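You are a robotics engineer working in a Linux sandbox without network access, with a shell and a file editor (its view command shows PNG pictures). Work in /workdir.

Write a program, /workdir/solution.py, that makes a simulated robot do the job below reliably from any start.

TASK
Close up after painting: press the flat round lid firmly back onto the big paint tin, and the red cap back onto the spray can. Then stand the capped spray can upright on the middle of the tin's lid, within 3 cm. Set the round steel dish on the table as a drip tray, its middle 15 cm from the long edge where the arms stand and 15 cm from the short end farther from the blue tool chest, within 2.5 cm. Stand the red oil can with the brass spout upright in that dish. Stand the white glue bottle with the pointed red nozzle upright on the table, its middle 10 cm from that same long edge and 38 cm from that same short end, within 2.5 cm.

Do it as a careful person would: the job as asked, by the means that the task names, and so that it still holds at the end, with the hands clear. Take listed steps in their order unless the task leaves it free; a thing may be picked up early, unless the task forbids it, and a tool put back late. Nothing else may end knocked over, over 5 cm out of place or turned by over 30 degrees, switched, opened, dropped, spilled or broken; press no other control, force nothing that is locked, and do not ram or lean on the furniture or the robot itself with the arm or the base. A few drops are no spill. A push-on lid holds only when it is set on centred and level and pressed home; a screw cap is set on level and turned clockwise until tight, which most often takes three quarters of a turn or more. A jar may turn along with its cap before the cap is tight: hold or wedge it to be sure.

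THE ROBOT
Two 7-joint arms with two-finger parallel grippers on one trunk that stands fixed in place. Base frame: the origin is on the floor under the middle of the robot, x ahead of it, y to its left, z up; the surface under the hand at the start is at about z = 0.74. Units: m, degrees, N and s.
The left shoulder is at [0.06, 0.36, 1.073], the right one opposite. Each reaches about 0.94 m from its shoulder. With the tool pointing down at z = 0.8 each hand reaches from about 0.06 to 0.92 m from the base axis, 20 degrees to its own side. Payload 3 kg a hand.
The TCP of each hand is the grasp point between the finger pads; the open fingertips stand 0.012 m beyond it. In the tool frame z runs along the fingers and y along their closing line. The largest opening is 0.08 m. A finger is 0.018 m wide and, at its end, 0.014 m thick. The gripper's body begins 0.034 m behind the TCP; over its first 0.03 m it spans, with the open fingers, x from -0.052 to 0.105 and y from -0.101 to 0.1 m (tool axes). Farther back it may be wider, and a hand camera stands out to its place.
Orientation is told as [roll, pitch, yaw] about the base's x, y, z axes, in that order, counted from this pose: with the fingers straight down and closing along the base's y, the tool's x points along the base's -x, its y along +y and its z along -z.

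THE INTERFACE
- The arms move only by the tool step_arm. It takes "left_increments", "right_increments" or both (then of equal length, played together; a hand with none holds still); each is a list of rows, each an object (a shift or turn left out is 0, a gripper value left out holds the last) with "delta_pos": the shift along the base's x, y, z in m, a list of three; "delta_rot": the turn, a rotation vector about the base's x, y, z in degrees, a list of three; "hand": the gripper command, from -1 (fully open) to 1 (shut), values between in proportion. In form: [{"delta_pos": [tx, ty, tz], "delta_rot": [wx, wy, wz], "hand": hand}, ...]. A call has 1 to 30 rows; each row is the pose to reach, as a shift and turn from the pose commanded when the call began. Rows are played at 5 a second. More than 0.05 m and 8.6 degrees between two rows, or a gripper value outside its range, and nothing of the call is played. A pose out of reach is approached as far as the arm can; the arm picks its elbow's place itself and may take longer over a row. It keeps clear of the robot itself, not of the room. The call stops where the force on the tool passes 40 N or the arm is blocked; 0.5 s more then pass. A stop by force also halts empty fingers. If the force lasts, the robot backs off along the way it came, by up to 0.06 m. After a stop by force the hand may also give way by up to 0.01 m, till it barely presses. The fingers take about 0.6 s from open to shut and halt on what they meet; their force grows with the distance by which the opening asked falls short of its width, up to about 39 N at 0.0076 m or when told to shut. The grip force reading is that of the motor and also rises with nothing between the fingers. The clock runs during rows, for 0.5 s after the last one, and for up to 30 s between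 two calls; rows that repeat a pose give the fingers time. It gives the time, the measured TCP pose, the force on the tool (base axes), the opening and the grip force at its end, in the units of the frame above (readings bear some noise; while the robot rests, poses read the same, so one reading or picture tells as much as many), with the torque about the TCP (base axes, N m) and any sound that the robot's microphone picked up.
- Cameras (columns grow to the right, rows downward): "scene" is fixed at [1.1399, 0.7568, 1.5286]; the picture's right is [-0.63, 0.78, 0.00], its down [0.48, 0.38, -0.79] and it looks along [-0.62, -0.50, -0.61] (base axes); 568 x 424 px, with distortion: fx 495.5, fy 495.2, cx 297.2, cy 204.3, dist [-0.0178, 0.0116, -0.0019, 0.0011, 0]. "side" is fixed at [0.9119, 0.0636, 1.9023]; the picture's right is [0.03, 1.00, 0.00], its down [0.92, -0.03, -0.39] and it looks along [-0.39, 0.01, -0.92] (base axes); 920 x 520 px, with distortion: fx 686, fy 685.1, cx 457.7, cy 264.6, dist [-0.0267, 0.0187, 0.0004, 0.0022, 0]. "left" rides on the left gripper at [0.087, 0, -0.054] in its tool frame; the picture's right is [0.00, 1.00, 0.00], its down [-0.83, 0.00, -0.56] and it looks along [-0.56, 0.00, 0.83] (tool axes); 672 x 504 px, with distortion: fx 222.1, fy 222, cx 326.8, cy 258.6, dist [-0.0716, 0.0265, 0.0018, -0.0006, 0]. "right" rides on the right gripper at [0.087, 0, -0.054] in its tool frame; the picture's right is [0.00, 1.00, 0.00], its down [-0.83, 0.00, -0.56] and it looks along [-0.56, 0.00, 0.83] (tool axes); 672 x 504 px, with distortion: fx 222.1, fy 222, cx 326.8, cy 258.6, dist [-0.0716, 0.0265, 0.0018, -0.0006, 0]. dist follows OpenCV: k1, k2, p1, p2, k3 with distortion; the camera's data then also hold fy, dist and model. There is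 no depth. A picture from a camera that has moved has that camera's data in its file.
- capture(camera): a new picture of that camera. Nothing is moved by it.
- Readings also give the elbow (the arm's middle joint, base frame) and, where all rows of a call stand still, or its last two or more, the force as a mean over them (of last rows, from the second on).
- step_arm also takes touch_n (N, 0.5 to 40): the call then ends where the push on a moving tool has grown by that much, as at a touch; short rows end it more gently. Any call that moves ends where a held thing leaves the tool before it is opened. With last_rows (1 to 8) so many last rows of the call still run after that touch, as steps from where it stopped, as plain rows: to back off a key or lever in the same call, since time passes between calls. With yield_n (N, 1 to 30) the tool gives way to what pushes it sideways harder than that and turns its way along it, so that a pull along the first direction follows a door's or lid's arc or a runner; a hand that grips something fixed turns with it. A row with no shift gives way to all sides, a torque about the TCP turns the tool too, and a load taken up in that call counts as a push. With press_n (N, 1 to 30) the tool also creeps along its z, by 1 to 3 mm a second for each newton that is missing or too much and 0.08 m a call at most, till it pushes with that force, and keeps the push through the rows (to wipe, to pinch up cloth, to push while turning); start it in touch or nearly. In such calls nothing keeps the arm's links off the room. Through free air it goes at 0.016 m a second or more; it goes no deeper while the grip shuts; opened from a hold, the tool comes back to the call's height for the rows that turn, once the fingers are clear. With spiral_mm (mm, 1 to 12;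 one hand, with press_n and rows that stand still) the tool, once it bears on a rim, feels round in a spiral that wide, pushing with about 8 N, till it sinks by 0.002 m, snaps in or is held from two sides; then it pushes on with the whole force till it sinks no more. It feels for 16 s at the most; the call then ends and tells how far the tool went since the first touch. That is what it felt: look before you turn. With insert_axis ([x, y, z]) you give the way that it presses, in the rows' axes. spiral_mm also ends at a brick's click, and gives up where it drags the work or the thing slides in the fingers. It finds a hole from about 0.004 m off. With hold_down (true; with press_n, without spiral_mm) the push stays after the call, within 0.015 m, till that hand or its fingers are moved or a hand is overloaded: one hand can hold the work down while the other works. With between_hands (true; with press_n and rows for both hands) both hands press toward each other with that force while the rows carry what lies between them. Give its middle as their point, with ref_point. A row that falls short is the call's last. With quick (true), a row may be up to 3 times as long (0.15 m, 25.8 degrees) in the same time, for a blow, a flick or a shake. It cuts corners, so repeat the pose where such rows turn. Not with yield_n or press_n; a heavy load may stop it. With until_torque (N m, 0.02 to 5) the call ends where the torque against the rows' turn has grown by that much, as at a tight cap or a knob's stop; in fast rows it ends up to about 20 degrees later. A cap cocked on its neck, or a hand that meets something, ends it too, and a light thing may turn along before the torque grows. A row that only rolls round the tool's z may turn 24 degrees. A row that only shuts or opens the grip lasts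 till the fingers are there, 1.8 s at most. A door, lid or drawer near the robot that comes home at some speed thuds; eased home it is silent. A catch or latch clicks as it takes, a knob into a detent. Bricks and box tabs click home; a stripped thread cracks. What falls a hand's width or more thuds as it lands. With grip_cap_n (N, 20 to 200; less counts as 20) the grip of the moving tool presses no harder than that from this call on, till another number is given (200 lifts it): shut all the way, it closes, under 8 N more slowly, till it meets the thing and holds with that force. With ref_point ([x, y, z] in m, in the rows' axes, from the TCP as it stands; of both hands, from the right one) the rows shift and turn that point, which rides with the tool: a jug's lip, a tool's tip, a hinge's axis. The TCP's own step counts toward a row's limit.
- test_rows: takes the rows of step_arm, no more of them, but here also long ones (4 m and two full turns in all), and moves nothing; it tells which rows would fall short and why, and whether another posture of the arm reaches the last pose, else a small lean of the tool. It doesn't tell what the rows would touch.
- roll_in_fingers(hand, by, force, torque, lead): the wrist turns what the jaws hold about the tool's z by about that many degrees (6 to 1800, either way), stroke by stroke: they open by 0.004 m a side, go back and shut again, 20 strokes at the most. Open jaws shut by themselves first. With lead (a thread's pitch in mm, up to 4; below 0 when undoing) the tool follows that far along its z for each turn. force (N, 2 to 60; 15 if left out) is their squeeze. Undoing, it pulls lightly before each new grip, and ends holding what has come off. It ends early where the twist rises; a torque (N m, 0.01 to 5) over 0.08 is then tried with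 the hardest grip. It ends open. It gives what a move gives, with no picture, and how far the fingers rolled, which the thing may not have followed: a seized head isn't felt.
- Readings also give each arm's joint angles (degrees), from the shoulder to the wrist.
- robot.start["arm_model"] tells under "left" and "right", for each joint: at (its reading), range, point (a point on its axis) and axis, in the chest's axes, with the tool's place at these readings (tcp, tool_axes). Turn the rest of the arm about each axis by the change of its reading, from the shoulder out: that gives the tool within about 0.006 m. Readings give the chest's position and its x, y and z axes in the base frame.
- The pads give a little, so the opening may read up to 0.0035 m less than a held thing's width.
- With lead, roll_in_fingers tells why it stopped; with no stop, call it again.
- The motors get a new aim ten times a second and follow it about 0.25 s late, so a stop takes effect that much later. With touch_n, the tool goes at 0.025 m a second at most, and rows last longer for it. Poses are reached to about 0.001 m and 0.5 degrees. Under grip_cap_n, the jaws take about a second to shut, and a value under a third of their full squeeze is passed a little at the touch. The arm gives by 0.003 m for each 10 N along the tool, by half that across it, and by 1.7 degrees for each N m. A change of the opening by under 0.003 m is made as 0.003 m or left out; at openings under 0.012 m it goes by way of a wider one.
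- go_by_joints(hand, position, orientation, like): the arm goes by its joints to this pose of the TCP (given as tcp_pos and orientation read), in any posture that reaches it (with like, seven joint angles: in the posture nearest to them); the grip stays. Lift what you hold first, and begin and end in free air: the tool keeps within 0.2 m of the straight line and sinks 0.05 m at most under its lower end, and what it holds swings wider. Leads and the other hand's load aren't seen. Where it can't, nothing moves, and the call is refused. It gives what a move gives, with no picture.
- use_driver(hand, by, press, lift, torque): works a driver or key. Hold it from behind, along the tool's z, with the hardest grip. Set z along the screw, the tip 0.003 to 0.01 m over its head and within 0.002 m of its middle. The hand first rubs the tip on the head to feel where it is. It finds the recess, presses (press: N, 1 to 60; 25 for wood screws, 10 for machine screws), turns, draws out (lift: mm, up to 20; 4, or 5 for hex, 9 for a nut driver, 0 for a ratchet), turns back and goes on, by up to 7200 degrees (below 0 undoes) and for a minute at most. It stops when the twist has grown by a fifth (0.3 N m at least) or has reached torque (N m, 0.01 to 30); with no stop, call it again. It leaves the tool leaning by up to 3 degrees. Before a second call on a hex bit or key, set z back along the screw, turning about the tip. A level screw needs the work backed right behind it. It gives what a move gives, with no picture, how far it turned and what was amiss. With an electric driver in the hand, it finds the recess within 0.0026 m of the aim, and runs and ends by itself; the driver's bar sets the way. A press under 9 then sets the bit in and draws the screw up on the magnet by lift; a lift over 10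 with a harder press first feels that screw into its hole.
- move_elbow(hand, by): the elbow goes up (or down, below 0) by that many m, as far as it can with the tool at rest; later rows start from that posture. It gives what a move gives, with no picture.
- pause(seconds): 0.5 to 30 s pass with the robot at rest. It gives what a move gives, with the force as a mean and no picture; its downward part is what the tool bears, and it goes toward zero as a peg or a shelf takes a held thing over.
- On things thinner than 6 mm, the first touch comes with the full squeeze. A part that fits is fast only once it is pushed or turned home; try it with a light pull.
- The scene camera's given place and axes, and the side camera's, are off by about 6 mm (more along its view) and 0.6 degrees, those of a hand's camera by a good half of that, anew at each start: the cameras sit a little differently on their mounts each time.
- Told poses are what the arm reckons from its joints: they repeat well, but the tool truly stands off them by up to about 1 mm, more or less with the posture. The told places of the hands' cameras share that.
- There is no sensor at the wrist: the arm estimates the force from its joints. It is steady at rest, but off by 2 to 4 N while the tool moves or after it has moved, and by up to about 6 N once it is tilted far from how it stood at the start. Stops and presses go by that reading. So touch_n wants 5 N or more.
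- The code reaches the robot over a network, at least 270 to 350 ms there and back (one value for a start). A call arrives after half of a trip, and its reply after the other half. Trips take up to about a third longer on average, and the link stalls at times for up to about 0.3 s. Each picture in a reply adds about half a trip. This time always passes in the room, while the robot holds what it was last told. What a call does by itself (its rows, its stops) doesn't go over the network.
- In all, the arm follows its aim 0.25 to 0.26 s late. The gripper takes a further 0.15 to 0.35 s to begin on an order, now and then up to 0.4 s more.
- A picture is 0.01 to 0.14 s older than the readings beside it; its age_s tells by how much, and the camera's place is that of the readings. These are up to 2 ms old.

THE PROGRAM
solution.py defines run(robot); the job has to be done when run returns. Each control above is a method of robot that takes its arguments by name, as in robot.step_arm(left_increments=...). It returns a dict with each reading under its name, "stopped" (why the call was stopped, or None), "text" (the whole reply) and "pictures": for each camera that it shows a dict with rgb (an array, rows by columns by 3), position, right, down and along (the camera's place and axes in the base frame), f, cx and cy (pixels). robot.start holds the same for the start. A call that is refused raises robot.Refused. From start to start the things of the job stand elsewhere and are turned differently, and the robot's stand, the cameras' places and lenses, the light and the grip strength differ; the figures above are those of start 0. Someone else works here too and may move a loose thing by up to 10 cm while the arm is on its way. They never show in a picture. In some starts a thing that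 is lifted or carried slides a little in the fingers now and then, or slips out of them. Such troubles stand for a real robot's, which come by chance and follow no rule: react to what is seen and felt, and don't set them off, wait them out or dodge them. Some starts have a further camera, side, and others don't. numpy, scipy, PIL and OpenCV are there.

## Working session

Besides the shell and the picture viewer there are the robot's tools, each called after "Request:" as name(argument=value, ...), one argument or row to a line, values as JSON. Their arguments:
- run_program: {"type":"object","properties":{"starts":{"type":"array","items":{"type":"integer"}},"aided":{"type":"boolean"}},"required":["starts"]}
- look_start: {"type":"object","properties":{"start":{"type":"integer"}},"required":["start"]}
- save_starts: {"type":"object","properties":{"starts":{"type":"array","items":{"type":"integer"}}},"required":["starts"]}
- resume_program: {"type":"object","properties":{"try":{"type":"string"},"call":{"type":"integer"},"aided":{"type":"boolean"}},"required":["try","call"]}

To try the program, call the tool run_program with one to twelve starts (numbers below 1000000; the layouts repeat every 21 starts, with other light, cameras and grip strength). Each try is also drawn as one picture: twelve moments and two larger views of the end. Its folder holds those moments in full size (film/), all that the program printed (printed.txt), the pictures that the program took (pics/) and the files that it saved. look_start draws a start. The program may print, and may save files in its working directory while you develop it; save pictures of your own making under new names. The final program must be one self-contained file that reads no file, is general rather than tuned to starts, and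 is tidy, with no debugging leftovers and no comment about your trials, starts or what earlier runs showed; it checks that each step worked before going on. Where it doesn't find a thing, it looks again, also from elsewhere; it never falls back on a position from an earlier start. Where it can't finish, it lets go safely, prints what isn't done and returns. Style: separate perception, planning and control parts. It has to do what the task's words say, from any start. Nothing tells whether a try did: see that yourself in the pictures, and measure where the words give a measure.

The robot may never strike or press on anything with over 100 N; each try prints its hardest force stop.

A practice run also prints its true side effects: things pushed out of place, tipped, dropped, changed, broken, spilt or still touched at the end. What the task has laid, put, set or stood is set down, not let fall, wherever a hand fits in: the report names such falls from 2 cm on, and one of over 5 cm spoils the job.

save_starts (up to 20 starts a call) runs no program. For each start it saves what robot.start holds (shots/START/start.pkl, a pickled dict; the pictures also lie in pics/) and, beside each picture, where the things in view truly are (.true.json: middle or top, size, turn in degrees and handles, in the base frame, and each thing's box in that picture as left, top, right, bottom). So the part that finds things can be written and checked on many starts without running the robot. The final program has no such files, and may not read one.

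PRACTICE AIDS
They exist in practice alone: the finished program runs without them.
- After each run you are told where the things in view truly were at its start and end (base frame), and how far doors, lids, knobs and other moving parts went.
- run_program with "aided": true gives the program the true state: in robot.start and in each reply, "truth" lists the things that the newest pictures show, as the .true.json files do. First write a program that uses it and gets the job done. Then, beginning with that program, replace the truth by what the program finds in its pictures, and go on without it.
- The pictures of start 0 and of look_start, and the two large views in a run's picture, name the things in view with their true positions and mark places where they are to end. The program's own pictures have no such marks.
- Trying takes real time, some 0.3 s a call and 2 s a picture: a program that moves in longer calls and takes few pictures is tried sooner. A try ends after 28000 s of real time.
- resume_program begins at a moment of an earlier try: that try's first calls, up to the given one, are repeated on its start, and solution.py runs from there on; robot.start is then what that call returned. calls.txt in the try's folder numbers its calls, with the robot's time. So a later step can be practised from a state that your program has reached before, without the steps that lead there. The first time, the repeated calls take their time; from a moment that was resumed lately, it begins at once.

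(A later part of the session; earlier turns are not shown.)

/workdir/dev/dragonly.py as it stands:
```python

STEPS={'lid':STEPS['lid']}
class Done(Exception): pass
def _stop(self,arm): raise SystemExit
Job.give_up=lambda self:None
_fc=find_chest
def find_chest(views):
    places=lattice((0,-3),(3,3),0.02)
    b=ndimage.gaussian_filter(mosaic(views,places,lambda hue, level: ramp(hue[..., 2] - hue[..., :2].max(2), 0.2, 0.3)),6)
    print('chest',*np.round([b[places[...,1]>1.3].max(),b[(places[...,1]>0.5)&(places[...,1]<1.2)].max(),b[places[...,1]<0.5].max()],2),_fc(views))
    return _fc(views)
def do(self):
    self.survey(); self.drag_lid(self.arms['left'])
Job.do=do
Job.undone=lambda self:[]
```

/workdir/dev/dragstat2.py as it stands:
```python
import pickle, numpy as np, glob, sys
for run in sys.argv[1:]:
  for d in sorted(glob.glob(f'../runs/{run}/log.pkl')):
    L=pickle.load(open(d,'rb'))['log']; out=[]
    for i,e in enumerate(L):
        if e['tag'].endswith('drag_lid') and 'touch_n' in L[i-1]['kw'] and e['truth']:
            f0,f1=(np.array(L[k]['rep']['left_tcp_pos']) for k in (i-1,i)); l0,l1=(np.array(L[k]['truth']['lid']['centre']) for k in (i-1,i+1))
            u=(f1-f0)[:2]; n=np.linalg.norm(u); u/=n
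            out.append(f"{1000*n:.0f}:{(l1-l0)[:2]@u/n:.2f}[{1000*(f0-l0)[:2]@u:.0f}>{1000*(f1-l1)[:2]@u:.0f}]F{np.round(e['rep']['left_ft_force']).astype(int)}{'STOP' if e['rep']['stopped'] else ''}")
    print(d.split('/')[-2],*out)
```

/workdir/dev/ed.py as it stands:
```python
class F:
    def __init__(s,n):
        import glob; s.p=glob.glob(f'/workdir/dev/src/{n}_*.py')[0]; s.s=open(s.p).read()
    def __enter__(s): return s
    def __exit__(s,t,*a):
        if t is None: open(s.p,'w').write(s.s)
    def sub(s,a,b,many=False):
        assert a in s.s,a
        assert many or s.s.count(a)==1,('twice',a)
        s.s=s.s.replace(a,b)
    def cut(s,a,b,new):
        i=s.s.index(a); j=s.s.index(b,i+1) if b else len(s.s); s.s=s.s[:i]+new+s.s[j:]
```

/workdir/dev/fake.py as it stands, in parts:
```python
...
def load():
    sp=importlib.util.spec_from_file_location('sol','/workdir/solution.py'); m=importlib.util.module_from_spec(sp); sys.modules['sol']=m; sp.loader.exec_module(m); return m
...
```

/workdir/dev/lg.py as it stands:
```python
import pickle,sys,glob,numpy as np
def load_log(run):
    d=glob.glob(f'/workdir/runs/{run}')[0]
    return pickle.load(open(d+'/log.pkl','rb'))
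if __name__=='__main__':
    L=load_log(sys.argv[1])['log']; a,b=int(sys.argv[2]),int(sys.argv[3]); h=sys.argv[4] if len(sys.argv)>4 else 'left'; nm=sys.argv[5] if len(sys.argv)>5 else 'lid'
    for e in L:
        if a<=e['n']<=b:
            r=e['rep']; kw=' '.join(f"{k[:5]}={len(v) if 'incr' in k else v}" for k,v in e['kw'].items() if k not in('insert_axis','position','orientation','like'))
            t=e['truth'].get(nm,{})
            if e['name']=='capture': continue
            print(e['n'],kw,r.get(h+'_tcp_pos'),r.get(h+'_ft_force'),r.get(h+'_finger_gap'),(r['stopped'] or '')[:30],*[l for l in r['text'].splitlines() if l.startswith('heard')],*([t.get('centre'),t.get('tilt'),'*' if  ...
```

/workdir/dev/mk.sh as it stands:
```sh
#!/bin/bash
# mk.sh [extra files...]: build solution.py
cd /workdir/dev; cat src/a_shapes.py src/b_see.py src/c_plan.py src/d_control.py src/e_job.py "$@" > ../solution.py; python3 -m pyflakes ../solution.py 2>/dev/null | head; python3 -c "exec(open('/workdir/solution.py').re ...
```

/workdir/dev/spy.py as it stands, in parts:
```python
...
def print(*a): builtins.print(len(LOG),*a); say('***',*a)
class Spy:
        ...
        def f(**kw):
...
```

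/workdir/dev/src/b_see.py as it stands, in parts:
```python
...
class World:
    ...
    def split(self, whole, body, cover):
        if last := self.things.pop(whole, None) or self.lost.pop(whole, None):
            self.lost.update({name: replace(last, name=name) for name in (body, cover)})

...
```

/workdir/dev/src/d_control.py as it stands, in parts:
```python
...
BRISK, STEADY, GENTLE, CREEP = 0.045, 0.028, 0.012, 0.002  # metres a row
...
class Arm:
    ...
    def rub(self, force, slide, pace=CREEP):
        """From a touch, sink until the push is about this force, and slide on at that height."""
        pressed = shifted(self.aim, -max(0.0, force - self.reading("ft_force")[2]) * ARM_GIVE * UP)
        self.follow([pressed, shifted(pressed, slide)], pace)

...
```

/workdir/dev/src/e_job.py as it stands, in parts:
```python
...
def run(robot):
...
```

Request:
run_program(
  starts=[1011,1040,1034,1088,1025,1002,1083,1017,1005,1094,1085,1043],
  aided=true,
)

```text
start 1011: the program ran to its end; ended at 421 s after 188 calls; force stops 0; side effects: none; picture: runs/047_start1011/film.png
truly, at the start (base frame, m): paint tin middle [0.755, 0.416, 0.818], turned -157.0 degrees; spray can middle [0.597, -0.052, 0.829], turned 42.0 degrees; lid middle [0.54, 0.39, 0.742], turned -90.0 degrees; steel parts dish middle [0.635, -0.275, 0.761], turned -165.0 degrees; table front strip top [0.56, 0.22, 0.74], turned -90.0 degrees; oil can middle [0.66, 0.07, 0.833], turned 0.0 degrees; parts dish top [0.635, -0.275, 0.754], turned -165.0 degrees; glue bottle middle [0.758, 0.193, 0.827], turned -35.0 degrees; lid middle [0.55, 0.23, 0.766], turned -90.0 degrees
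truly, at the end (base frame, m): paint tin middle [0.755, 0.416, 0.818], turned -157.0 degrees; spray can middle [0.756, 0.415, 0.99], turned 42.0 degrees; lid middle [0.755, 0.416, 0.899], turned -116.0 degrees; steel parts dish middle [0.583, -0.208, 0.761], turned -165.0 degrees; table front strip top [0.56, 0.22, 0.74], turned -90.0 degrees; oil can middle [0.553, -0.21, 0.847], turned 1.0 degrees; parts dish top [0.583, -0.208, 0.754], turned -165.0 degrees; glue bottle middle [0.532, 0.021, 0.827], turned -65.0 degrees
truly, parts that move: wall switch toggle turns from -26 (shut) to 26 (open) degrees: -26 at the start, -26 to -26 on the way, -26 at the end; multimeter dial turns from -60 (shut) to 60 (open) degrees: -60 at the start, -60 to -60 on the way, -60 at the end
142 Trouble: the oil left the right hand

start 1040: the program ran to its end; ended at 497 s after 214 calls; force stops 0; side effects: none; picture: runs/047_start1040/film.png
truly, at the start (base frame, m): paint tin middle [0.682, 0.387, 0.818], turned 73.0 degrees; spray can middle [0.53, -0.067, 0.829], turned -172.0 degrees; lid middle [0.49, 0.34, 0.742], turned -90.0 degrees; steel parts dish middle [0.468, -0.319, 0.761], turned 61.0 degrees; table front strip top [0.51, 0.17, 0.74], turned -90.0 degrees; oil can middle [0.652, 0.091, 0.833], turned -139.0 degrees; parts dish top [0.468, -0.319, 0.754], turned 61.0 degrees; glue bottle middle [0.829, 0.237, 0.827], turned 57.0 degrees; red test probe middle [0.741, -0.138, 0.773], turned 155.0 degrees; red test lead middle [0.77, -0.137, 0.765]; wall switch middle [0.737, -0.121, 0.756], turned -98.0 degrees; spare lead with a bare end middle [0.806, -0.119, 0.767]; black test lead middle [0.764, -0.133, 0.747]; red lead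 plug middle [0.756, -0.172, 0.744], turned 146.0 degrees; lid middle [0.5, 0.18, 0.766], turned -90.0 degrees; black lead plug middle [0.82, -0.111, 0.744], turned 80.0 degrees
truly, at the end (base frame, m): paint tin middle [0.682, 0.387, 0.818], turned 73.0 degrees; spray can middle [0.687, 0.391, 0.99], turned -169.0 degrees; lid middle [0.682, 0.387, 0.899], turned -118.0 degrees; steel parts dish middle [0.531, -0.258, 0.761], turned 66.0 degrees; table front strip top [0.51, 0.17, 0.74], turned -90.0 degrees; oil can middle [0.556, -0.246, 0.847], turned -153.0 degrees; parts dish top [0.531, -0.258, 0.754], turned 66.0 degrees; glue bottle middle [0.477, -0.03, 0.827], turned -17.0 degrees
truly, parts that move: multimeter dial turns from -60 (shut) to 60 (open) degrees: -60 at the start, -60 to -60 on the way, -60 at the end; wall switch toggle turns from -26 (shut) to 26 (open) degrees: -26 at the start, -26 to -26 on the way, -26 at the end; chrome tape hook slides from 0 (shut) to 950 (open) mm: -0 at the start, -0 to -0 on the way, -0 at the end
184 Trouble: the glue left the left hand

start 1034: the program ran to its end; ended at 429 s after 187 calls; force stops 0; side effects: none; picture: runs/047_start1034/film.png
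truly, at the start (base frame, m): paint tin middle [0.807, 0.334, 0.818], turned -74.0 degrees; spray can middle [0.43, -0.092, 0.829], turned 71.0 degrees; lid middle [0.49, 0.34, 0.742], turned -90.0 degrees; steel parts dish middle [0.605, -0.338, 0.761], turned -110.0 degrees; table front strip top [0.51, 0.17, 0.74], turned -90.0 degrees; oil can middle [0.595, -0.036, 0.833], turned -92.0 degrees; parts dish top [0.605, -0.338, 0.754], turned -110.0 degrees; glue bottle middle [0.689, 0.009, 0.827], turned 134.0 degrees; red test probe middle [0.741, -0.138, 0.773], turned 155.0 degrees; red test lead middle [0.77, -0.137, 0.765]; wall switch middle [0.737, -0.121, 0.756], turned -98.0 degrees; red lead plug middle [0.756, -0.172, 0.744], turned 146.0 degrees; spare lead with a bare end middle [0.806, -0.119, 0.767]; black test lead middle [0.764, -0.133, 0.747]
truly, at the end (base frame, m): paint tin middle [0.807, 0.334, 0.818], turned -74.0 degrees; spray can middle [0.808, 0.332, 0.99], turned 71.0 degrees; lid middle [0.807, 0.334, 0.899], turned -125.0 degrees; steel parts dish middle [0.532, -0.256, 0.761], turned -107.0 degrees; table front strip top [0.51, 0.17, 0.74], turned -90.0 degrees; oil can middle [0.556, -0.243, 0.847], turned -151.0 degrees; parts dish top [0.532, -0.256, 0.754], turned -107.0 degrees; glue bottle middle [0.48, -0.026, 0.827], turned 164.0 degrees
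truly, parts that move: multimeter dial turns from -60 (shut) to 60 (open) degrees: -60 at the start, -60 to -60 on the way, -60 at the end; wall switch toggle turns from -26 (shut) to 26 (open) degrees: -26 at the start, -26 to -26 on the way, -26 at the end

start 1088: the program ran to its end; ended at 446 s after 194 calls; force stops 1, the hardest at 40 N; side effects: none; picture: runs/047_start1088/film.png
truly, at the start (base frame, m): paint tin middle [0.876, 0.362, 0.818], turned -99.0 degrees; spray can middle [0.697, 0.149, 0.829], turned 128.0 degrees; lid middle [0.59, 0.34, 0.742], turned -90.0 degrees; steel parts dish middle [0.569, -0.297, 0.761], turned -161.0 degrees; table front strip top [0.61, 0.17, 0.74], turned -90.0 degrees; oil can middle [0.676, -0.041, 0.833], turned -12.0 degrees; parts dish top [0.569, -0.297, 0.754], turned -161.0 degrees; glue bottle middle [0.814, 0.116, 0.827], turned 81.0 degrees; lid middle [0.6, 0.18, 0.766], turned -90.0 degrees
truly, at the end (base frame, m): paint tin middle [0.876, 0.362, 0.818], turned -99.0 degrees; spray can middle [0.877, 0.361, 0.99], turned 129.0 degrees; lid middle [0.876, 0.362, 0.899], turned -117.0 degrees; steel parts dish middle [0.632, -0.258, 0.761], turned -156.0 degrees; table front strip top [0.61, 0.17, 0.74], turned -90.0 degrees; oil can middle [0.602, -0.26, 0.847], turned 5.0 degrees; parts dish top [0.632, -0.258, 0.754], turned -156.0 degrees; glue bottle middle [0.582, -0.025, 0.827], turned 81.0 degrees
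truly, parts that move: wall switch toggle turns from -26 (shut) to 26 (open) degrees: -26 at the start, -26 to -26 on the way, -26 at the end; multimeter dial turns from -60 (shut) to 60 (open) degrees: -60 at the start, -60 to -60 on the way, -60 at the end; chrome tape hook slides from 0 (shut) to 950 (open) mm: -0 at the start, -0 to -0 on the way, -0 at the end
146 Trouble: the oil left the right hand

start 1025: the program ran to its end; ended at 404 s after 172 calls; force stops 0; side effects: none; picture: runs/047_start1025/film.png
truly, at the start (base frame, m): paint tin middle [0.876, 0.362, 0.818], turned -99.0 degrees; spray can middle [0.697, 0.149, 0.829], turned 128.0 degrees; lid middle [0.59, 0.34, 0.742], turned -90.0 degrees; steel parts dish middle [0.569, -0.297, 0.761], turned -161.0 degrees; table front strip top [0.61, 0.17, 0.74], turned -90.0 degrees; oil can middle [0.676, -0.041, 0.833], turned -12.0 degrees; parts dish top [0.569, -0.297, 0.754], turned -161.0 degrees; glue bottle middle [0.814, 0.116, 0.827], turned 81.0 degrees; lid middle [0.6, 0.18, 0.766], turned -90.0 degrees; red test probe middle [0.841, -0.137, 0.773], turned 155.0 degrees; wall switch middle [0.837, -0.121, 0.756], turned -98.0 degrees; red test lead middle [0.87, -0.136, 0.765]
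truly, at the end (base frame, m): paint tin middle [0.876, 0.362, 0.818], turned -99.0 degrees; spray can middle [0.877, 0.361, 0.99], turned 128.0 degrees; lid middle [0.876, 0.362, 0.899], turned -113.0 degrees; steel parts dish middle [0.632, -0.256, 0.761], turned -157.0 degrees; table front strip top [0.61, 0.17, 0.74], turned -90.0 degrees; oil can middle [0.603, -0.257, 0.847], turned 4.0 degrees; parts dish top [0.632, -0.256, 0.754], turned -157.0 degrees; glue bottle middle [0.582, -0.025, 0.827], turned 81.0 degrees
truly, parts that move: wall switch toggle turns from -26 (shut) to 26 (open) degrees: -26 at the start, -26 to -26 on the way, -26 at the end; multimeter dial turns from -60 (shut) to 60 (open) degrees: -60 at the start, -60 to -60 on the way, -60 at the end

start 1002: the program ran to its end; ended at 410 s after 179 calls; force stops 2, the hardest at 40 N; side effects: none; picture: runs/047_start1002/film.png
truly, at the start (base frame, m): paint tin middle [0.721, 0.314, 0.818], turned -20.0 degrees; spray can middle [0.368, -0.151, 0.829], turned -84.0 degrees; lid middle [0.39, 0.29, 0.742], turned -90.0 degrees; steel parts dish middle [0.527, -0.392, 0.761], turned -176.0 degrees; table front strip top [0.41, 0.12, 0.74], turned -90.0 degrees; oil can middle [0.498, -0.086, 0.833], turned 74.0 degrees; parts dish top [0.527, -0.392, 0.754], turned -176.0 degrees; glue bottle middle [0.619, 0.138, 0.827], turned 115.0 degrees; red test probe middle [0.641, -0.188, 0.773], turned 155.0 degrees; wall switch toggle middle [0.623, -0.164, 0.756], turned to -26.0 degrees (shut -26.0, open 26.0); red test lead middle [0.67, -0.187, 0.765]; wall switch middle [0.637, -0.171, 0.756], turned -98.0 degrees; black test lead middle [0.664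, -0.183, 0.747]; spare lead with a bare end middle [0.706, -0.169, 0.767]; red lead plug middle [0.656, -0.222, 0.744], turned 146.0 degrees; black lead plug middle [0.72, -0.161, 0.744], turned 80.0 degrees
truly, at the end (base frame, m): paint tin middle [0.721, 0.314, 0.818], turned -20.0 degrees; spray can middle [0.721, 0.314, 0.99], turned -68.0 degrees; lid middle [0.721, 0.314, 0.899], turned -129.0 degrees; steel parts dish middle [0.432, -0.307, 0.761], turned -175.0 degrees; table front strip top [0.41, 0.12, 0.74], turned -90.0 degrees; oil can middle [0.422, -0.336, 0.847], turned 74.0 degrees; parts dish top [0.432, -0.307, 0.754], turned -175.0 degrees; glue bottle middle [0.381, -0.075, 0.827], turned 146.0 degrees
truly, parts that move: wall switch toggle turns from -26 (shut) to 26 (open) degrees: -26 at the start, -26 to -26 on the way, -26 at the end; multimeter dial turns from -60 (shut) to 60 (open) degrees: -60 at the start, -60 to -60 on the way, -60 at the end; chrome tape hook slides from 0 (shut) to 950 (open) mm: -0 at the start, -0 to -0 on the way, -0 at the end; large diagonal pliers handle turns from 0 (shut) to 32 (open) degrees: 0 at the start, 0 to 0 on the way, 0 at the end; chrome tape lock slides from 0 (shut) to 5 (open) mm: 0 at the start, 0 to 0 on the way, 0 at the end

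start 1083: the program ran to its end; ended at 466 s after 201 calls; force stops 0; side effects: none; picture: runs/047_start1083/film.png
truly, at the start (base frame, m): paint tin middle [0.811, 0.315, 0.818], turned 37.0 degrees; spray can middle [0.464, -0.115, 0.829], turned -162.0 degrees; lid middle [0.54, 0.29, 0.742], turned -90.0 degrees; steel parts dish middle [0.51, -0.292, 0.761], turned 131.0 degrees; table front strip top [0.56, 0.12, 0.74], turned -90.0 degrees; oil can middle [0.604, -0.061, 0.833], turned -67.0 degrees; parts dish top [0.51, -0.292, 0.754], turned 131.0 degrees; glue bottle middle [0.73, 0.073, 0.827], turned -152.0 degrees; lid middle [0.55, 0.13, 0.766], turned -90.0 degrees; red test probe middle [0.791, -0.188, 0.773], turned 155.0 degrees; wall switch middle [0.787, -0.171, 0.756], turned -98.0 degrees; red test lead middle [0.82, -0.187, 0.765]
truly, at the end (base frame, m): paint tin middle [0.811, 0.315, 0.818], turned 37.0 degrees; spray can middle [0.813, 0.315, 0.99], turned -132.0 degrees; lid middle [0.811, 0.315, 0.899], turned -126.0 degrees; steel parts dish middle [0.584, -0.309, 0.761], turned 129.0 degrees; table front strip top [0.56, 0.12, 0.74], turned -90.0 degrees; oil can middle [0.61, -0.298, 0.847], turned -157.0 degrees; parts dish top [0.584, -0.309, 0.754], turned 129.0 degrees; glue bottle middle [0.534, -0.079, 0.827], turned -151.0 degrees
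truly, parts that move: multimeter dial turns from -60 (shut) to 60 (open) degrees: -60 at the start, -60 to -60 on the way, -60 at the end; wall switch toggle turns from -26 (shut) to 26 (open) degrees: -26 at the start, -26 to -26 on the way, -26 at the end
94 Trouble: the cap left the right hand

start 1017: the program ran to its end; ended at 383 s after 175 calls; force stops 0; side effects: none; picture: runs/047_start1017/film.png
truly, at the start (base frame, m): paint tin middle [0.871, 0.317, 0.818], turned -130.0 degrees; spray can middle [0.464, -0.045, 0.829], turned 106.0 degrees; lid middle [0.54, 0.34, 0.742], turned -90.0 degrees; steel parts dish middle [0.638, -0.332, 0.761], turned -53.0 degrees; table front strip top [0.56, 0.17, 0.74], turned -90.0 degrees; oil can middle [0.574, 0.08, 0.833], turned 8.0 degrees; parts dish top [0.638, -0.332, 0.754], turned -53.0 degrees; glue bottle middle [0.757, 0.143, 0.827], turned -146.0 degrees; lid middle [0.55, 0.18, 0.766], turned -90.0 degrees; red test probe middle [0.791, -0.138, 0.773], turned 155.0 degrees; wall switch middle [0.787, -0.121, 0.756], turned -98.0 degrees; red test lead middle [0.82, -0.137, 0.765]; red lead plug middle [0.806, -0.172, 0.744], turned 146.0 degrees; black test lead middle [0.814, -0.133, 0.747]
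truly, at the end (base frame, m): paint tin middle [0.871, 0.317, 0.818], turned -130.0 degrees; spray can middle [0.873, 0.317, 0.99], turned 106.0 degrees; lid middle [0.871, 0.317, 0.899], turned -128.0 degrees; steel parts dish middle [0.583, -0.257, 0.761], turned -52.0 degrees; table front strip top [0.56, 0.17, 0.74], turned -90.0 degrees; oil can middle [0.554, -0.262, 0.847], turned 8.0 degrees; parts dish top [0.583, -0.257, 0.754], turned -52.0 degrees; glue bottle middle [0.533, -0.026, 0.827], turned -146.0 degrees
truly, parts that move: wall switch toggle turns from -26 (shut) to 26 (open) degrees: -26 at the start, -26 to -26 on the way, -26 at the end; multimeter dial turns from -60 (shut) to 60 (open) degrees: -60 at the start, -60 to -60 on the way, -60 at the end; chrome tape hook slides from 0 (shut) to 950 (open) mm: -0 at the start, -0 to -0 on the way, -0 at the end

start 1005: the program ran to its end; ended at 396 s after 172 calls; force stops 0; side effects: none; picture: runs/047_start1005/film.png
truly, at the start (base frame, m): paint tin middle [0.829, 0.269, 0.818], turned -164.0 degrees; spray can middle [0.446, 0.008, 0.829], turned 48.0 degrees; lid middle [0.49, 0.29, 0.742], turned -90.0 degrees; steel parts dish middle [0.57, -0.198, 0.761], turned -161.0 degrees; table front strip top [0.51, 0.12, 0.74], turned -90.0 degrees; oil can middle [0.629, 0.018, 0.833], turned -98.0 degrees; parts dish top [0.57, -0.198, 0.754], turned -161.0 degrees; glue bottle middle [0.693, 0.201, 0.827], turned -103.0 degrees; red test probe middle [0.741, -0.188, 0.773], turned 155.0 degrees; wall switch toggle middle [0.723, -0.164, 0.756], turned to -26.0 degrees (shut -26.0, open 26.0); red test lead middle [0.77, -0.187, 0.765]; wall switch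 middle [0.737, -0.171, 0.756], turned -98.0 degrees; red lead plug middle [0.756, -0.222, 0.744], turned 146.0 degrees; black test lead middle [0.764, -0.183, 0.747]; spare lead with a bare end middle [0.806, -0.169, 0.767]; black lead plug middle [0.82, -0.161, 0.744], turned 80.0 degrees
truly, at the end (base frame, m): paint tin middle [0.829, 0.269, 0.818], turned -164.0 degrees; spray can middle [0.446, 0.008, 0.829], turned 48.0 degrees; lid middle [0.829, 0.269, 0.899], turned -126.0 degrees; steel parts dish middle [0.532, -0.305, 0.761], turned -158.0 degrees; table front strip top [0.51, 0.12, 0.74], turned -90.0 degrees; oil can middle [0.557, -0.295, 0.847], turned -158.0 degrees; parts dish top [0.532, -0.305, 0.754], turned -158.0 degrees; glue bottle middle [0.483, -0.076, 0.827], turned -88.0 degrees
truly, parts that move: wall switch toggle turns from -26 (shut) to 26 (open) degrees: -26 at the start, -26 to -26 on the way, -26 at the end; multimeter dial turns from -60 (shut) to 60 (open) degrees: -60 at the start, -60 to -60 on the way, -60 at the end
92 Trouble: the cap left the left hand
111 The cap is nowhere to be seen.
111 Trouble: there is no cap in sight
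172 Not done: press the cap onto the spray can.
172 Not done: stand the capped spray can on the tin's lid.

start 1094: the program ran to its end; ended at 417 s after 183 calls; force stops 0; side effects: none; picture: runs/047_start1094/film.png
truly, at the start (base frame, m): paint tin middle [0.775, 0.408, 0.818], turned 99.0 degrees; spray can middle [0.591, 0.098, 0.829], turned -162.0 degrees; lid middle [0.54, 0.39, 0.742], turned -90.0 degrees; steel parts dish middle [0.61, -0.262, 0.761], turned 86.0 degrees; table front strip top [0.56, 0.22, 0.74], turned -90.0 degrees; oil can middle [0.513, -0.005, 0.833], turned -176.0 degrees; parts dish top [0.61, -0.262, 0.754], turned 86.0 degrees; glue bottle middle [0.788, 0.267, 0.827], turned 94.0 degrees; lid middle [0.55, 0.23, 0.766], turned -90.0 degrees; red test probe middle [0.791, -0.087, 0.773], turned 155.0 degrees; wall switch middle [0.787, -0.071, 0.756], turned -98.0 degrees; red test lead middle [0.82, -0.086, 0.765]; red lead plug middle [0.806, -0.122, 0.744], turned 146.0 degrees; black test lead middle [0.814, -0.083, 0.747]; spare lead with a bare end middle [0.856, -0.069, 0.767]
truly, at the end (base frame, m): paint tin middle [0.775, 0.408, 0.818], turned 99.0 degrees; spray can middle [0.776, 0.407, 0.99], turned -162.0 degrees; lid middle [0.775, 0.408, 0.899], turned -117.0 degrees; steel parts dish middle [0.581, -0.207, 0.761], turned 89.0 degrees; table front strip top [0.56, 0.22, 0.74], turned -90.0 degrees; oil can middle [0.615, -0.205, 0.847], turned -176.0 degrees; parts dish top [0.581, -0.207, 0.754], turned 89.0 degrees; glue bottle middle [0.532, 0.025, 0.827], turned -41.0 degrees
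truly, parts that move: wall switch toggle turns from -26 (shut) to 26 (open) degrees: -26 at the start, -26 to -26 on the way, -26 at the end; multimeter dial turns from -60 (shut) to 60 (open) degrees: -60 at the start, -60 to -60 on the way, -60 at the end; chrome tape hook slides from 0 (shut) to 950 (open) mm: -0 at the start, -0 to -0 on the way, -0 at the end

start 1085: the program ran to its end; ended at 407 s after 175 calls; force stops 0; side effects: none; picture: runs/047_start1085/film.png
truly, at the start (base frame, m): paint tin middle [0.682, 0.358, 0.818], turned 13.0 degrees; spray can middle [0.433, 0.017, 0.829], turned -162.0 degrees; lid middle [0.49, 0.34, 0.742], turned -90.0 degrees; steel parts dish middle [0.575, -0.313, 0.761], turned 90.0 degrees; table front strip top [0.51, 0.17, 0.74], turned -90.0 degrees; oil can middle [0.562, -0.008, 0.833], turned 96.0 degrees; parts dish top [0.575, -0.313, 0.754], turned 90.0 degrees; glue bottle middle [0.718, 0.03, 0.827], turned 59.0 degrees; lid middle [0.5, 0.18, 0.766], turned -90.0 degrees; red test probe middle [0.741, -0.138, 0.773], turned 155.0 degrees; wall switch toggle middle [0.723, -0.114, 0.756], turned to -26.0 degrees (shut -26.0, open 26.0); wall switch middle [0.737, -0.121, 0.756], turned -98.0 degrees; red test lead middle [0.77, -0.137, 0.765]; black test lead middle [0.764, -0.133, 0.747]; red lead plug middle [0.756, -0.172, 0.744], turned 146.0 degrees; spare lead with a bare end middle [0.806, -0.119, 0.767]
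truly, at the end (base frame, m): paint tin middle [0.682, 0.358, 0.818], turned 13.0 degrees; spray can middle [0.685, 0.357, 0.99], turned -162.0 degrees; lid middle [0.682, 0.358, 0.899], turned -116.0 degrees; steel parts dish middle [0.531, -0.255, 0.761], turned 93.0 degrees; table front strip top [0.51, 0.17, 0.74], turned -90.0 degrees; oil can middle [0.534, -0.286, 0.847], turned 96.0 degrees; parts dish top [0.531, -0.255, 0.754], turned 93.0 degrees; glue bottle middle [0.482, -0.025, 0.827], turned 74.0 degrees
truly, parts that move: wall switch toggle turns from -26 (shut) to 26 (open) degrees: -26 at the start, -26 to -26 on the way, -26 at the end; multimeter dial turns from -60 (shut) to 60 (open) degrees: -60 at the start, -60 to -60 on the way, -60 at the end; chrome tape hook slides from 0 (shut) to 950 (open) mm: -0 at the start, -0 to -0 on the way, -0 at the end

start 1043: the program ran to its end; ended at 400 s after 183 calls; force stops 0; side effects: none; picture: runs/047_start1043/film.png
truly, at the start (base frame, m): paint tin middle [0.682, 0.358, 0.818], turned 13.0 degrees; spray can middle [0.433, 0.017, 0.829], turned -162.0 degrees; lid middle [0.49, 0.34, 0.742], turned -90.0 degrees; steel parts dish middle [0.575, -0.313, 0.761], turned 90.0 degrees; table front strip top [0.51, 0.17, 0.74], turned -90.0 degrees; oil can middle [0.562, -0.008, 0.833], turned 96.0 degrees; parts dish top [0.575, -0.313, 0.754], turned 90.0 degrees; glue bottle middle [0.718, 0.03, 0.827], turned 59.0 degrees; lid middle [0.5, 0.18, 0.766], turned -90.0 degrees; red test probe middle [0.741, -0.137, 0.773], turned 155.0 degrees; wall switch toggle middle [0.723, -0.114, 0.756], turned to -26.0 degrees (shut -26.0, open 26.0); red test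 lead middle [0.77, -0.136, 0.765]; wall switch middle [0.737, -0.121, 0.756], turned -98.0 degrees; spare lead with a bare end middle [0.806, -0.119, 0.767]; black test lead middle [0.764, -0.133, 0.747]; red lead plug middle [0.756, -0.172, 0.744], turned 146.0 degrees
truly, at the end (base frame, m): paint tin middle [0.682, 0.358, 0.818], turned 13.0 degrees; spray can middle [0.683, 0.357, 0.99], turned -147.0 degrees; lid middle [0.682, 0.358, 0.899], turned -117.0 degrees; steel parts dish middle [0.532, -0.257, 0.761], turned 90.0 degrees; table front strip top [0.51, 0.17, 0.74], turned -90.0 degrees; oil can middle [0.535, -0.285, 0.847], turned 97.0 degrees; parts dish top [0.532, -0.257, 0.754], turned 90.0 degrees; glue bottle middle [0.481, -0.027, 0.827], turned 89.0 degrees
truly, parts that move: wall switch toggle turns from -26 (shut) to 26 (open) degrees: -26 at the start, -26 to -26 on the way, -26 at the end; multimeter dial turns from -60 (shut) to 60 (open) degrees: -60 at the start, -60 to -60 on the way, -60 at the end; chrome tape hook slides from 0 (shut) to 950 (open) mm: -0 at the start, -0 to -0 on the way, -0 at the end
```

```bash
cd /workdir/dev; grep "^\[\(8[5-9]\|9[0-9]\|1[01][0-9]\) " ../runs/047_start1005/say.txt | cut -c1-220; python3 lg.py 047_start1005 89 100 left cap; cat > t1.py <<'E'
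from replay import *
P=[e for e in ds.run('047_start1005') if 88<=e['n']<=111]
print([(e['n'],e['cam']) for e in P])
ims=[cv2.resize(cv2.imread(e['file']),(448,336)) for e in P]
while len(ims)%4: ims.append(ims[0]*0)
cv2.imwrite('v/a.png',np.vstack([np.hstack(ims[i:i+4]) for i in range(0,len(ims),4)]))
E
python3 t1.py
```

```text
[86 195.7] cap_can/bring/pick SIGHT {'cap': (1.69, 1.72)}
[86 195.7] cap_can/bring/pick cap True [1.69, 1.7, 0.76, 1.69] [0.5009 0.1287 0.74  ] tilt 0 d [ 0.4 -0.5  0. ]
[89 198.7] cap_can/bring/pick SIGHT {'cap': (1.7, 1.58)}
[89 198.7] cap_can/bring/pick cap True [1.71, 1.71, 1.71, 1.71] [0.5006 0.129  0.74  ] tilt 0 d [-0.4  0.3 -0. ]
[92 204.6]     step_arm cap_can/bring/travel/go ['heard: thud, thud']
[92 208.8] *** Trouble: the cap left the left hand
[97 215.1] find_lost_things cap False [-0.01, 0.0, 0.0, -0.02, 1.02, 1.14, 1.03, 0.25, 0.22, 0.25, 0.39, 0.28, 0.17, 0.19, 0.24, 0.06]
[99 222.7]     go_by_joints find_lost_things/look_round/reach_for [] [-21.3, -0.7, 43.1, 101.2, 0.5, 79.4, -81.0] from [-21.3, -0.7, 43.1, 101.2, 0.5, 79.4, -81.1]
[103 231.9]     go_by_joints find_lost_things/look_round/reach_for [] [-20.2, -0.7, 47.7, 101.0, 0.6, 79.6, -0.6] from [-20.3, -0.7, 47.7, 101.0, 0.6, 79.6, -0.5]
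[107 241.5]     go_by_joints find_lost_things/look_round/reach_for [] [-7.5, -0.9, 40.6, 101.3, 0.5, 79.2, 80.3] from [-29.7, -1.5, 62.4, 101.4, 1.2, 79.2, 79.8]
[111 252.1] find_lost_things cap False [-0.0, -0.03, 0.1, -0.02, 0.62, 0.58, 0.64, 0.16, 0.14, 0.15, 0.15, 0.18, 0.11, 0.19, 0.12, 0.14]
[111 252.1] find_lost_things cap False [-0.0, 0.29, 0.21, 0.21, 0.62, 0.58, 0.64, 0.16, 0.14, 0.15, 0.15, 0.18, 0.11, 0.19, 0.12, 0.14]
[111 252.1] *** The cap is nowhere to be seen.
[111 252.1] *** Trouble: there is no cap in sight
[113 282.9]     go_by_joints bring/pick/reach_for [] [33.7, -0.6, -23.2, 101.2, -0.6, 79.4, 10.7] from [33.7, -0.5, -23.3, 100.9, -0.6, 79.6, 10.8]
[116 288.1] bring/pick SIGHT {'dish': (1.75, 2.0)}
[116 288.1] bring/pick dish True [1.77, 1.77, 1.76, 1.76] [ 0.5707 -0.1983  0.74  ] tilt 0 d [0.7 0.5 0. ]
[119 291.1] bring/pick SIGHT {'dish': (1.69, 1.93)}
[119 291.1] bring/pick dish True [1.69, 1.68, 0.48, 1.39] [ 0.5713 -0.1981  0.74  ] tilt 0 d [0.6 0.2 0. ]
90 left_=9 touch=6.0 [0.5007, 0.1289, 0.7667] [2.3, -1.3, -0.5] 0.08  [0.5, 0.13, 0.766] 0 *
91 left_=1 [0.5008, 0.129, 0.7668] [2.5, -1.3, -0.5] 0.065  [0.501, 0.13, 0.766] 0 *
92 left_=20 [0.5007, 0.1287, 0.9052] [2.4, -1.6, -1.5] 0.0 stopped in row 13 (left hand): heard: thud, thud [0.501, 0.13, 0.766] 0 
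93 left_=1 [0.501, 0.129, 0.905] [1.9, -2.4, -1.5] 0.08  [0.501, 0.13, 0.766] 0 
94 left_=5 [0.5005, 0.1291, 0.955] [2.5, -1.2, -0.7] 0.08  [0.501, 0.13, 0.766] 0 
95 secon=2 [0.5005, 0.1289, 0.9553] [2.1, -1.8, 0.2] 0.08  [0.501, 0.13, 0.766] 0 
98 left_=10 [0.5791, 0.1496, 1.1928] [3.4, -0.9, -0.2] 0.08  [0.501, 0.13, 0.766] 0 
99 hand=left [0.5791, 0.1496, 1.1929] [2.7, -1.0, -0.6] 0.08  [0.501, 0.13, 0.766] 0 
100 left_=8 [0.5117, 0.1775, 1.0196] [3.2, -0.5, 0.2] 0.08  [0.501, 0.13, 0.766] 0 
[(88, 'left'), (89, 'scene'), (96, 'left'), (97, 'scene'), (101, 'left'), (105, 'left'), (109, 'left'), (111, 'scene')]
```

View /workdir/dev/v/a.png

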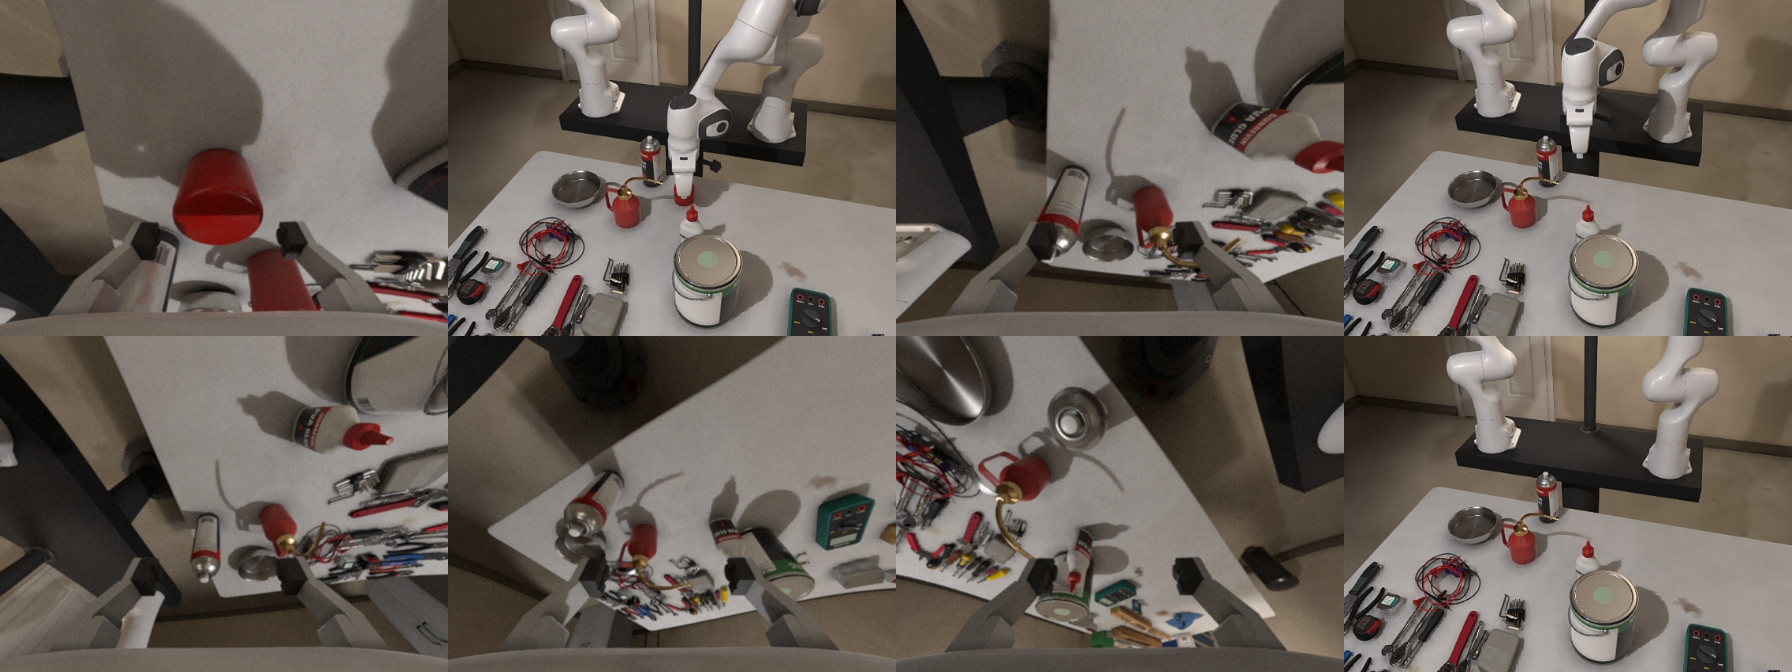

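```bash
cd /workdir/dev; python3 dragstat2.py '047*' | cut -c1-200; python3 - <<'E'
import pickle,glob,numpy as np
for d in sorted(glob.glob('../runs/047*/log.pkl')):
    D=pickle.load(open(d,'rb'));L=D['log']
    for e in L:
        s=e['rep'].get('stopped')
        if s and 'passed' in s:
            t=e['truth']; print(d.split('/')[-2],e['n'],e['tag'],e['rep']['left_tcp_pos'],e['rep']['left_orientation'],t.get('lid',{}).get('centre'),np.round(D['table'][0],2),e['rep']['left_joint angles'],s[:20],len(e['kw']['left_increments']))
E
```

```text
047_start1002 205:0.87[-24>1]F[ 1 -5 13] 110:0.82[-23>-3]F[-1  1  2]STOP 70:0.83[-19>-7]F[-1  0  2]STOP 48:0.87[-8>-2]F[ 2 -6 12]
047_start1005 204:0.89[-26>-3]F[ 5 -7 12] 187:0.81[-27>8]F[ 3 -7 11] 12:1.11[-9>-11]F[ 5 -5 10]
047_start1011 204:0.81[-26>13]F[ 2 -8 11] 124:0.84[-18>2]F[ 6 -6 11] 10:1.10[-11>-12]F[ 6 -4  8]
047_start1017 202:0.90[-25>-5]F[ 2 -6 13] 186:0.81[-24>11]F[ 2 -5 11] 15:1.08[-9>-11]F[ 5 -3  9]
047_start1025 204:0.86[-26>3]F[ 1 -4 10] 204:0.78[-26>19]F[ 0 -6 10] 39:0.97[-10>-9]F[ 2 -4  8]
047_start1034 203:0.88[-26>-1]F[ 3 -4 13] 118:0.79[-17>8]F[ 2 -5 14] 11:1.13[-7>-8]F[ 2 -3  9]
047_start1040 204:0.82[-25>13]F[ 1 -7 12] 125:0.81[-18>6]F[ 2 -6 13] 12:1.09[-8>-9]F[ 4 -3  9]
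047_start1043 204:0.85[-26>6]F[ 0 -8 12] 124:0.78[-17>11]F[ 3 -7 12] 15:1.10[-8>-10]F[ 2 -4  9]
047_start1083 204:0.84[-25>9]F[ 1 -6 12] 205:0.69[-24>39]F[ 2 -3  9] 85:0.70[-13>12]F[ 1 -6 11] 17:1.02[-7>-7]F[ 3 -5 11]
047_start1085 202:0.82[-26>10]F[ 4 -5 14] 123:0.66[-18>24]F[ 4 -4 10] 33:1.04[-9>-10]F[ 3 -3  8]
047_start1088 205:0.84[-26>6]F[ 2 -4  9] 38:0.77[-26>-17]F[ 0 -1  0]STOP 187:0.81[-23>13]F[ 4 -3  9] 16:1.03[-7>-8]F[ 4 -4  7]
047_start1094 205:0.80[-25>16]F[ 0 -6 12] 124:0.77[-17>12]F[ 4 -6 12] 18:1.03[-8>-9]F[ 4 -5  8]
047_start1002 31 close_tin/drag_lid [0.3475, 0.5526, 0.758] [0.0, -20.0, -150.2] [0.338, 0.554, 0.742] [ 0.28 -0.45  0.74] [-55.2, 20.5, 18.3, 149.7, -16.7, 32.0, -171.2] stopped in row 12 (l 19
047_start1002 38 close_tin/drag_lid [0.3356, 0.6065, 0.7559] [0.0, -0.1, 29.7] [0.326, 0.612, 0.742] [ 0.28 -0.45  0.74] [-22.9, 20.9, -9.4, 155.4, 41.4, 5.1, -43.3] stopped in row 9 (le 12
047_start1088 30 close_tin/drag_lid [0.562, 0.5229, 0.7559] [0.1, 0.0, 14.9] [0.548, 0.539, 0.742] [ 0.48 -0.4   0.74] [-16.9, 31.6, -0.9, 129.3, 1.3, 19.1, -4.0] stopped in row 6 (le 19
```

```bash
cd /workdir/dev; cp -r src src_fastrub; python3 - <<'E'
from ed import F
with F('e') as f:
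    f.sub("arm.rub(12, slide + 0.15 * (slide @ table.along) * table.along, CREEP if near else GENTLE)","arm.rub(12, slide, 2 * CREEP)")
E
./mk.sh spy.py dragonly.py; sed -i "s/            f0,f1=(np.array(L\[k\]\['rep'\]\['left_tcp_pos'\]) for k in (i-1,i)); l0,l1=(np.array(L\[k\]\['truth'\]\['lid'\]\['centre'\]) for k in (i-1,i+1))/            j=i\n            while L[j+1]['rep']['left_tcp_pos'][2]<0.78: j+=1\n            e=L[j]; f0,f1=(np.array(L[k]['rep']['left_tcp_pos']) for k in (i-1,j)); l0,l1=(np.array(L[k]['truth']['lid']['centre']) for k in (i-1,j+1))/" dragstat2.py
```

```text
2067 ../solution.py
```

Request:
run_program(
  starts=[107,1002,1088,1083],
  aided=true,
)

```text
start 107: the program ran to its end; ended at 111 s after 46 calls; force stops 0; side effects: none; picture: runs/048_start107/film.png
truly, at the start (base frame, m): paint tin middle [0.775, 0.408, 0.818], turned 99.0 degrees; spray can middle [0.591, 0.098, 0.829], turned -162.0 degrees; lid middle [0.54, 0.39, 0.742], turned -90.0 degrees; steel parts dish middle [0.61, -0.262, 0.761], turned 86.0 degrees; table front strip top [0.56, 0.22, 0.74], turned -90.0 degrees; oil can middle [0.513, -0.005, 0.833], turned -176.0 degrees; parts dish top [0.61, -0.262, 0.754], turned 86.0 degrees; glue bottle middle [0.788, 0.267, 0.827], turned 94.0 degrees; lid middle [0.55, 0.23, 0.766], turned -90.0 degrees
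truly, at the end (base frame, m): paint tin middle [0.775, 0.408, 0.818], turned 99.0 degrees; spray can middle [0.591, 0.098, 0.829], turned -162.0 degrees; lid middle [0.46, 0.659, 0.742], turned -91.0 degrees; steel parts dish middle [0.61, -0.262, 0.761], turned 86.0 degrees; table front strip top [0.56, 0.22, 0.74], turned -90.0 degrees; oil can middle [0.513, -0.005, 0.833], turned -176.0 degrees; parts dish top [0.61, -0.262, 0.754], turned 86.0 degrees; glue bottle middle [0.788, 0.267, 0.827], turned 94.0 degrees; multimeter dial middle [0.886, 0.61, 0.779], turned to -60.0 degrees (shut -60.0, open 60.0); multimeter middle [0.9, 0.61, 0.757], turned -90.0 degrees; lid middle [0.55, 0.23, 0.766], turned -90.0 degrees; nine-volt battery middle [0.9, 0.75, 0.764], turned -76.0 degrees
truly, parts that move: wall switch toggle turns from -26 (shut) to 26 (open) degrees: -26 at the start, -26 to -26 on the way, -26 at the end; multimeter dial turns from -60 (shut) to 60 (open) degrees: -60 at the start, -60 to -60 on the way, -60 at the end
18 chest 0.76 0.09 0.04 [2.4  2.64 0.74]

start 1002: the program ran to its end; ended at 114 s after 41 calls; force stops 0; side effects: none; picture: runs/048_start1002/film.png
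truly, at the start (base frame, m): paint tin middle [0.721, 0.314, 0.818], turned -20.0 degrees; spray can middle [0.368, -0.151, 0.829], turned -84.0 degrees; lid middle [0.39, 0.29, 0.742], turned -90.0 degrees; steel parts dish middle [0.527, -0.392, 0.761], turned -176.0 degrees; table front strip top [0.41, 0.12, 0.74], turned -90.0 degrees; oil can middle [0.498, -0.086, 0.833], turned 74.0 degrees; parts dish top [0.527, -0.392, 0.754], turned -176.0 degrees; glue bottle middle [0.619, 0.138, 0.827], turned 115.0 degrees; red test probe middle [0.641, -0.188, 0.773], turned 155.0 degrees; wall switch toggle middle [0.623, -0.164, 0.756], turned to -26.0 degrees (shut -26.0, open 26.0); red test lead middle [0.67, -0.187, 0.765]; wall switch middle [0.637, -0.171, 0.756], turned -98.0 degrees; black test lead middle [0.664, -0.183, 0.747]; spare lead with a bare end middle [0.706, -0.169, 0.767]; red lead plug middle [0.656, -0.222, 0.744], turned 146.0 degrees; black lead plug middle [0.72, -0.161, 0.744], turned 80.0 degrees
truly, at the end (base frame, m): paint tin middle [0.721, 0.314, 0.818], turned -20.0 degrees; spray can middle [0.368, -0.151, 0.829], turned -84.0 degrees; lid middle [0.313, 0.64, 0.742], turned -90.0 degrees; steel parts dish middle [0.527, -0.392, 0.761], turned -176.0 degrees; table front strip top [0.41, 0.12, 0.74], turned -90.0 degrees; oil can middle [0.498, -0.086, 0.833], turned 74.0 degrees; parts dish top [0.527, -0.392, 0.754], turned -176.0 degrees; glue bottle middle [0.619, 0.138, 0.827], turned 115.0 degrees; multimeter dial middle [0.736, 0.51, 0.779], turned to -60.0 degrees (shut -60.0, open 60.0); multimeter middle [0.75, 0.51, 0.757], turned -90.0 degrees
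truly, parts that move: wall switch toggle turns from -26 (shut) to 26 (open) degrees: -26 at the start, -26 to -26 on the way, -26 at the end; multimeter dial turns from -60 (shut) to 60 (open) degrees: -60 at the start, -60 to -60 on the way, -60 at the end
18 chest 0.73 0.14 0.05 [1.22 1.58 0.74]

start 1088: the program ran to its end; ended at 122 s after 48 calls; force stops 0; side effects: none; picture: runs/048_start1088/film.png
truly, at the start (base frame, m): paint tin middle [0.876, 0.362, 0.818], turned -99.0 degrees; spray can middle [0.697, 0.149, 0.829], turned 128.0 degrees; lid middle [0.59, 0.34, 0.742], turned -90.0 degrees; steel parts dish middle [0.569, -0.297, 0.761], turned -161.0 degrees; table front strip top [0.61, 0.17, 0.74], turned -90.0 degrees; oil can middle [0.676, -0.041, 0.833], turned -12.0 degrees; parts dish top [0.569, -0.297, 0.754], turned -161.0 degrees; glue bottle middle [0.814, 0.116, 0.827], turned 81.0 degrees; lid middle [0.6, 0.18, 0.766], turned -90.0 degrees
truly, at the end (base frame, m): paint tin middle [0.876, 0.362, 0.818], turned -99.0 degrees; spray can middle [0.697, 0.149, 0.829], turned 128.0 degrees; lid middle [0.51, 0.7, 0.742], turned -90.0 degrees; steel parts dish middle [0.569, -0.297, 0.761], turned -161.0 degrees; oil can middle [0.676, -0.041, 0.833], turned -12.0 degrees; parts dish top [0.569, -0.297, 0.754], turned -161.0 degrees; glue bottle middle [0.814, 0.116, 0.827], turned 81.0 degrees; nine-volt battery middle [0.95, 0.7, 0.764], turned -76.0 degrees; multimeter dial middle [0.936, 0.56, 0.779], turned to -60.0 degrees (shut -60.0, open 60.0)
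truly, parts that move: wall switch toggle turns from -26 (shut) to 26 (open) degrees: -26 at the start, -26 to -26 on the way, -26 at the end; multimeter dial turns from -60 (shut) to 60 (open) degrees: -60 at the start, -60 to -60 on the way, -60 at the end
18 chest 0.86 0.11 0.04 [2.24 2.36 0.74]

start 1083: the program ran to its end; ended at 126 s after 50 calls; force stops 0; side effects: none; picture: runs/048_start1083/film.png
truly, at the start (base frame, m): paint tin middle [0.811, 0.315, 0.818], turned 37.0 degrees; spray can middle [0.464, -0.115, 0.829], turned -162.0 degrees; lid middle [0.54, 0.29, 0.742], turned -90.0 degrees; steel parts dish middle [0.51, -0.292, 0.761], turned 131.0 degrees; table front strip top [0.56, 0.12, 0.74], turned -90.0 degrees; oil can middle [0.604, -0.061, 0.833], turned -67.0 degrees; parts dish top [0.51, -0.292, 0.754], turned 131.0 degrees; glue bottle middle [0.73, 0.073, 0.827], turned -152.0 degrees; lid middle [0.55, 0.13, 0.766], turned -90.0 degrees; red test probe middle [0.791, -0.188, 0.773], turned 155.0 degrees; wall switch middle [0.787, -0.171, 0.756], turned -98.0 degrees; red test lead middle [0.82, -0.187, 0.765]
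truly, at the end (base frame, m): paint tin middle [0.811, 0.315, 0.818], turned 37.0 degrees; spray can middle [0.464, -0.115, 0.829], turned -162.0 degrees; lid middle [0.459, 0.651, 0.742], turned -90.0 degrees; steel parts dish middle [0.51, -0.292, 0.761], turned 131.0 degrees; table front strip top [0.56, 0.12, 0.74], turned -90.0 degrees; oil can middle [0.604, -0.061, 0.833], turned -67.0 degrees; parts dish top [0.51, -0.292, 0.754], turned 131.0 degrees; glue bottle middle [0.73, 0.073, 0.827], turned -152.0 degrees; multimeter dial middle [0.886, 0.51, 0.779], turned to -60.0 degrees (shut -60.0, open 60.0)
truly, parts that move: multimeter dial turns from -60 (shut) to 60 (open) degrees: -60 at the start, -60 to -60 on the way, -60 at the end
18 chest 0.83 0.14 0.05 [2.16 2.3  0.74]
```

```bash
cd /workdir/dev; python3 dragstat2.py '048*' | cut -c1-200
```

```text
048_start1002 179:1.00[-25>-24]F[ 1 -6 13] 179:1.01[-24>-25]F[  2 -10  25]
048_start107 178:0.99[-26>-24]F[ 2 -8 19] 105:0.90[-18>-8]F[ 1 -4 11] 9:1.02[-5>-5]F[ 1 -4  9]
048_start1083 178:1.01[-25>-26]F[ 2 -8 21] 179:0.97[-24>-19]F[ 2 -8 18] 19:0.90[-4>-2]F[ 1 -6  9]
048_start1088 179:0.99[-25>-24]F[ 2 -8 18] 179:0.95[-27>-19]F[ 2 -8 17] 21:0.97[-4>-4]F[ 2 -6 11]
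```

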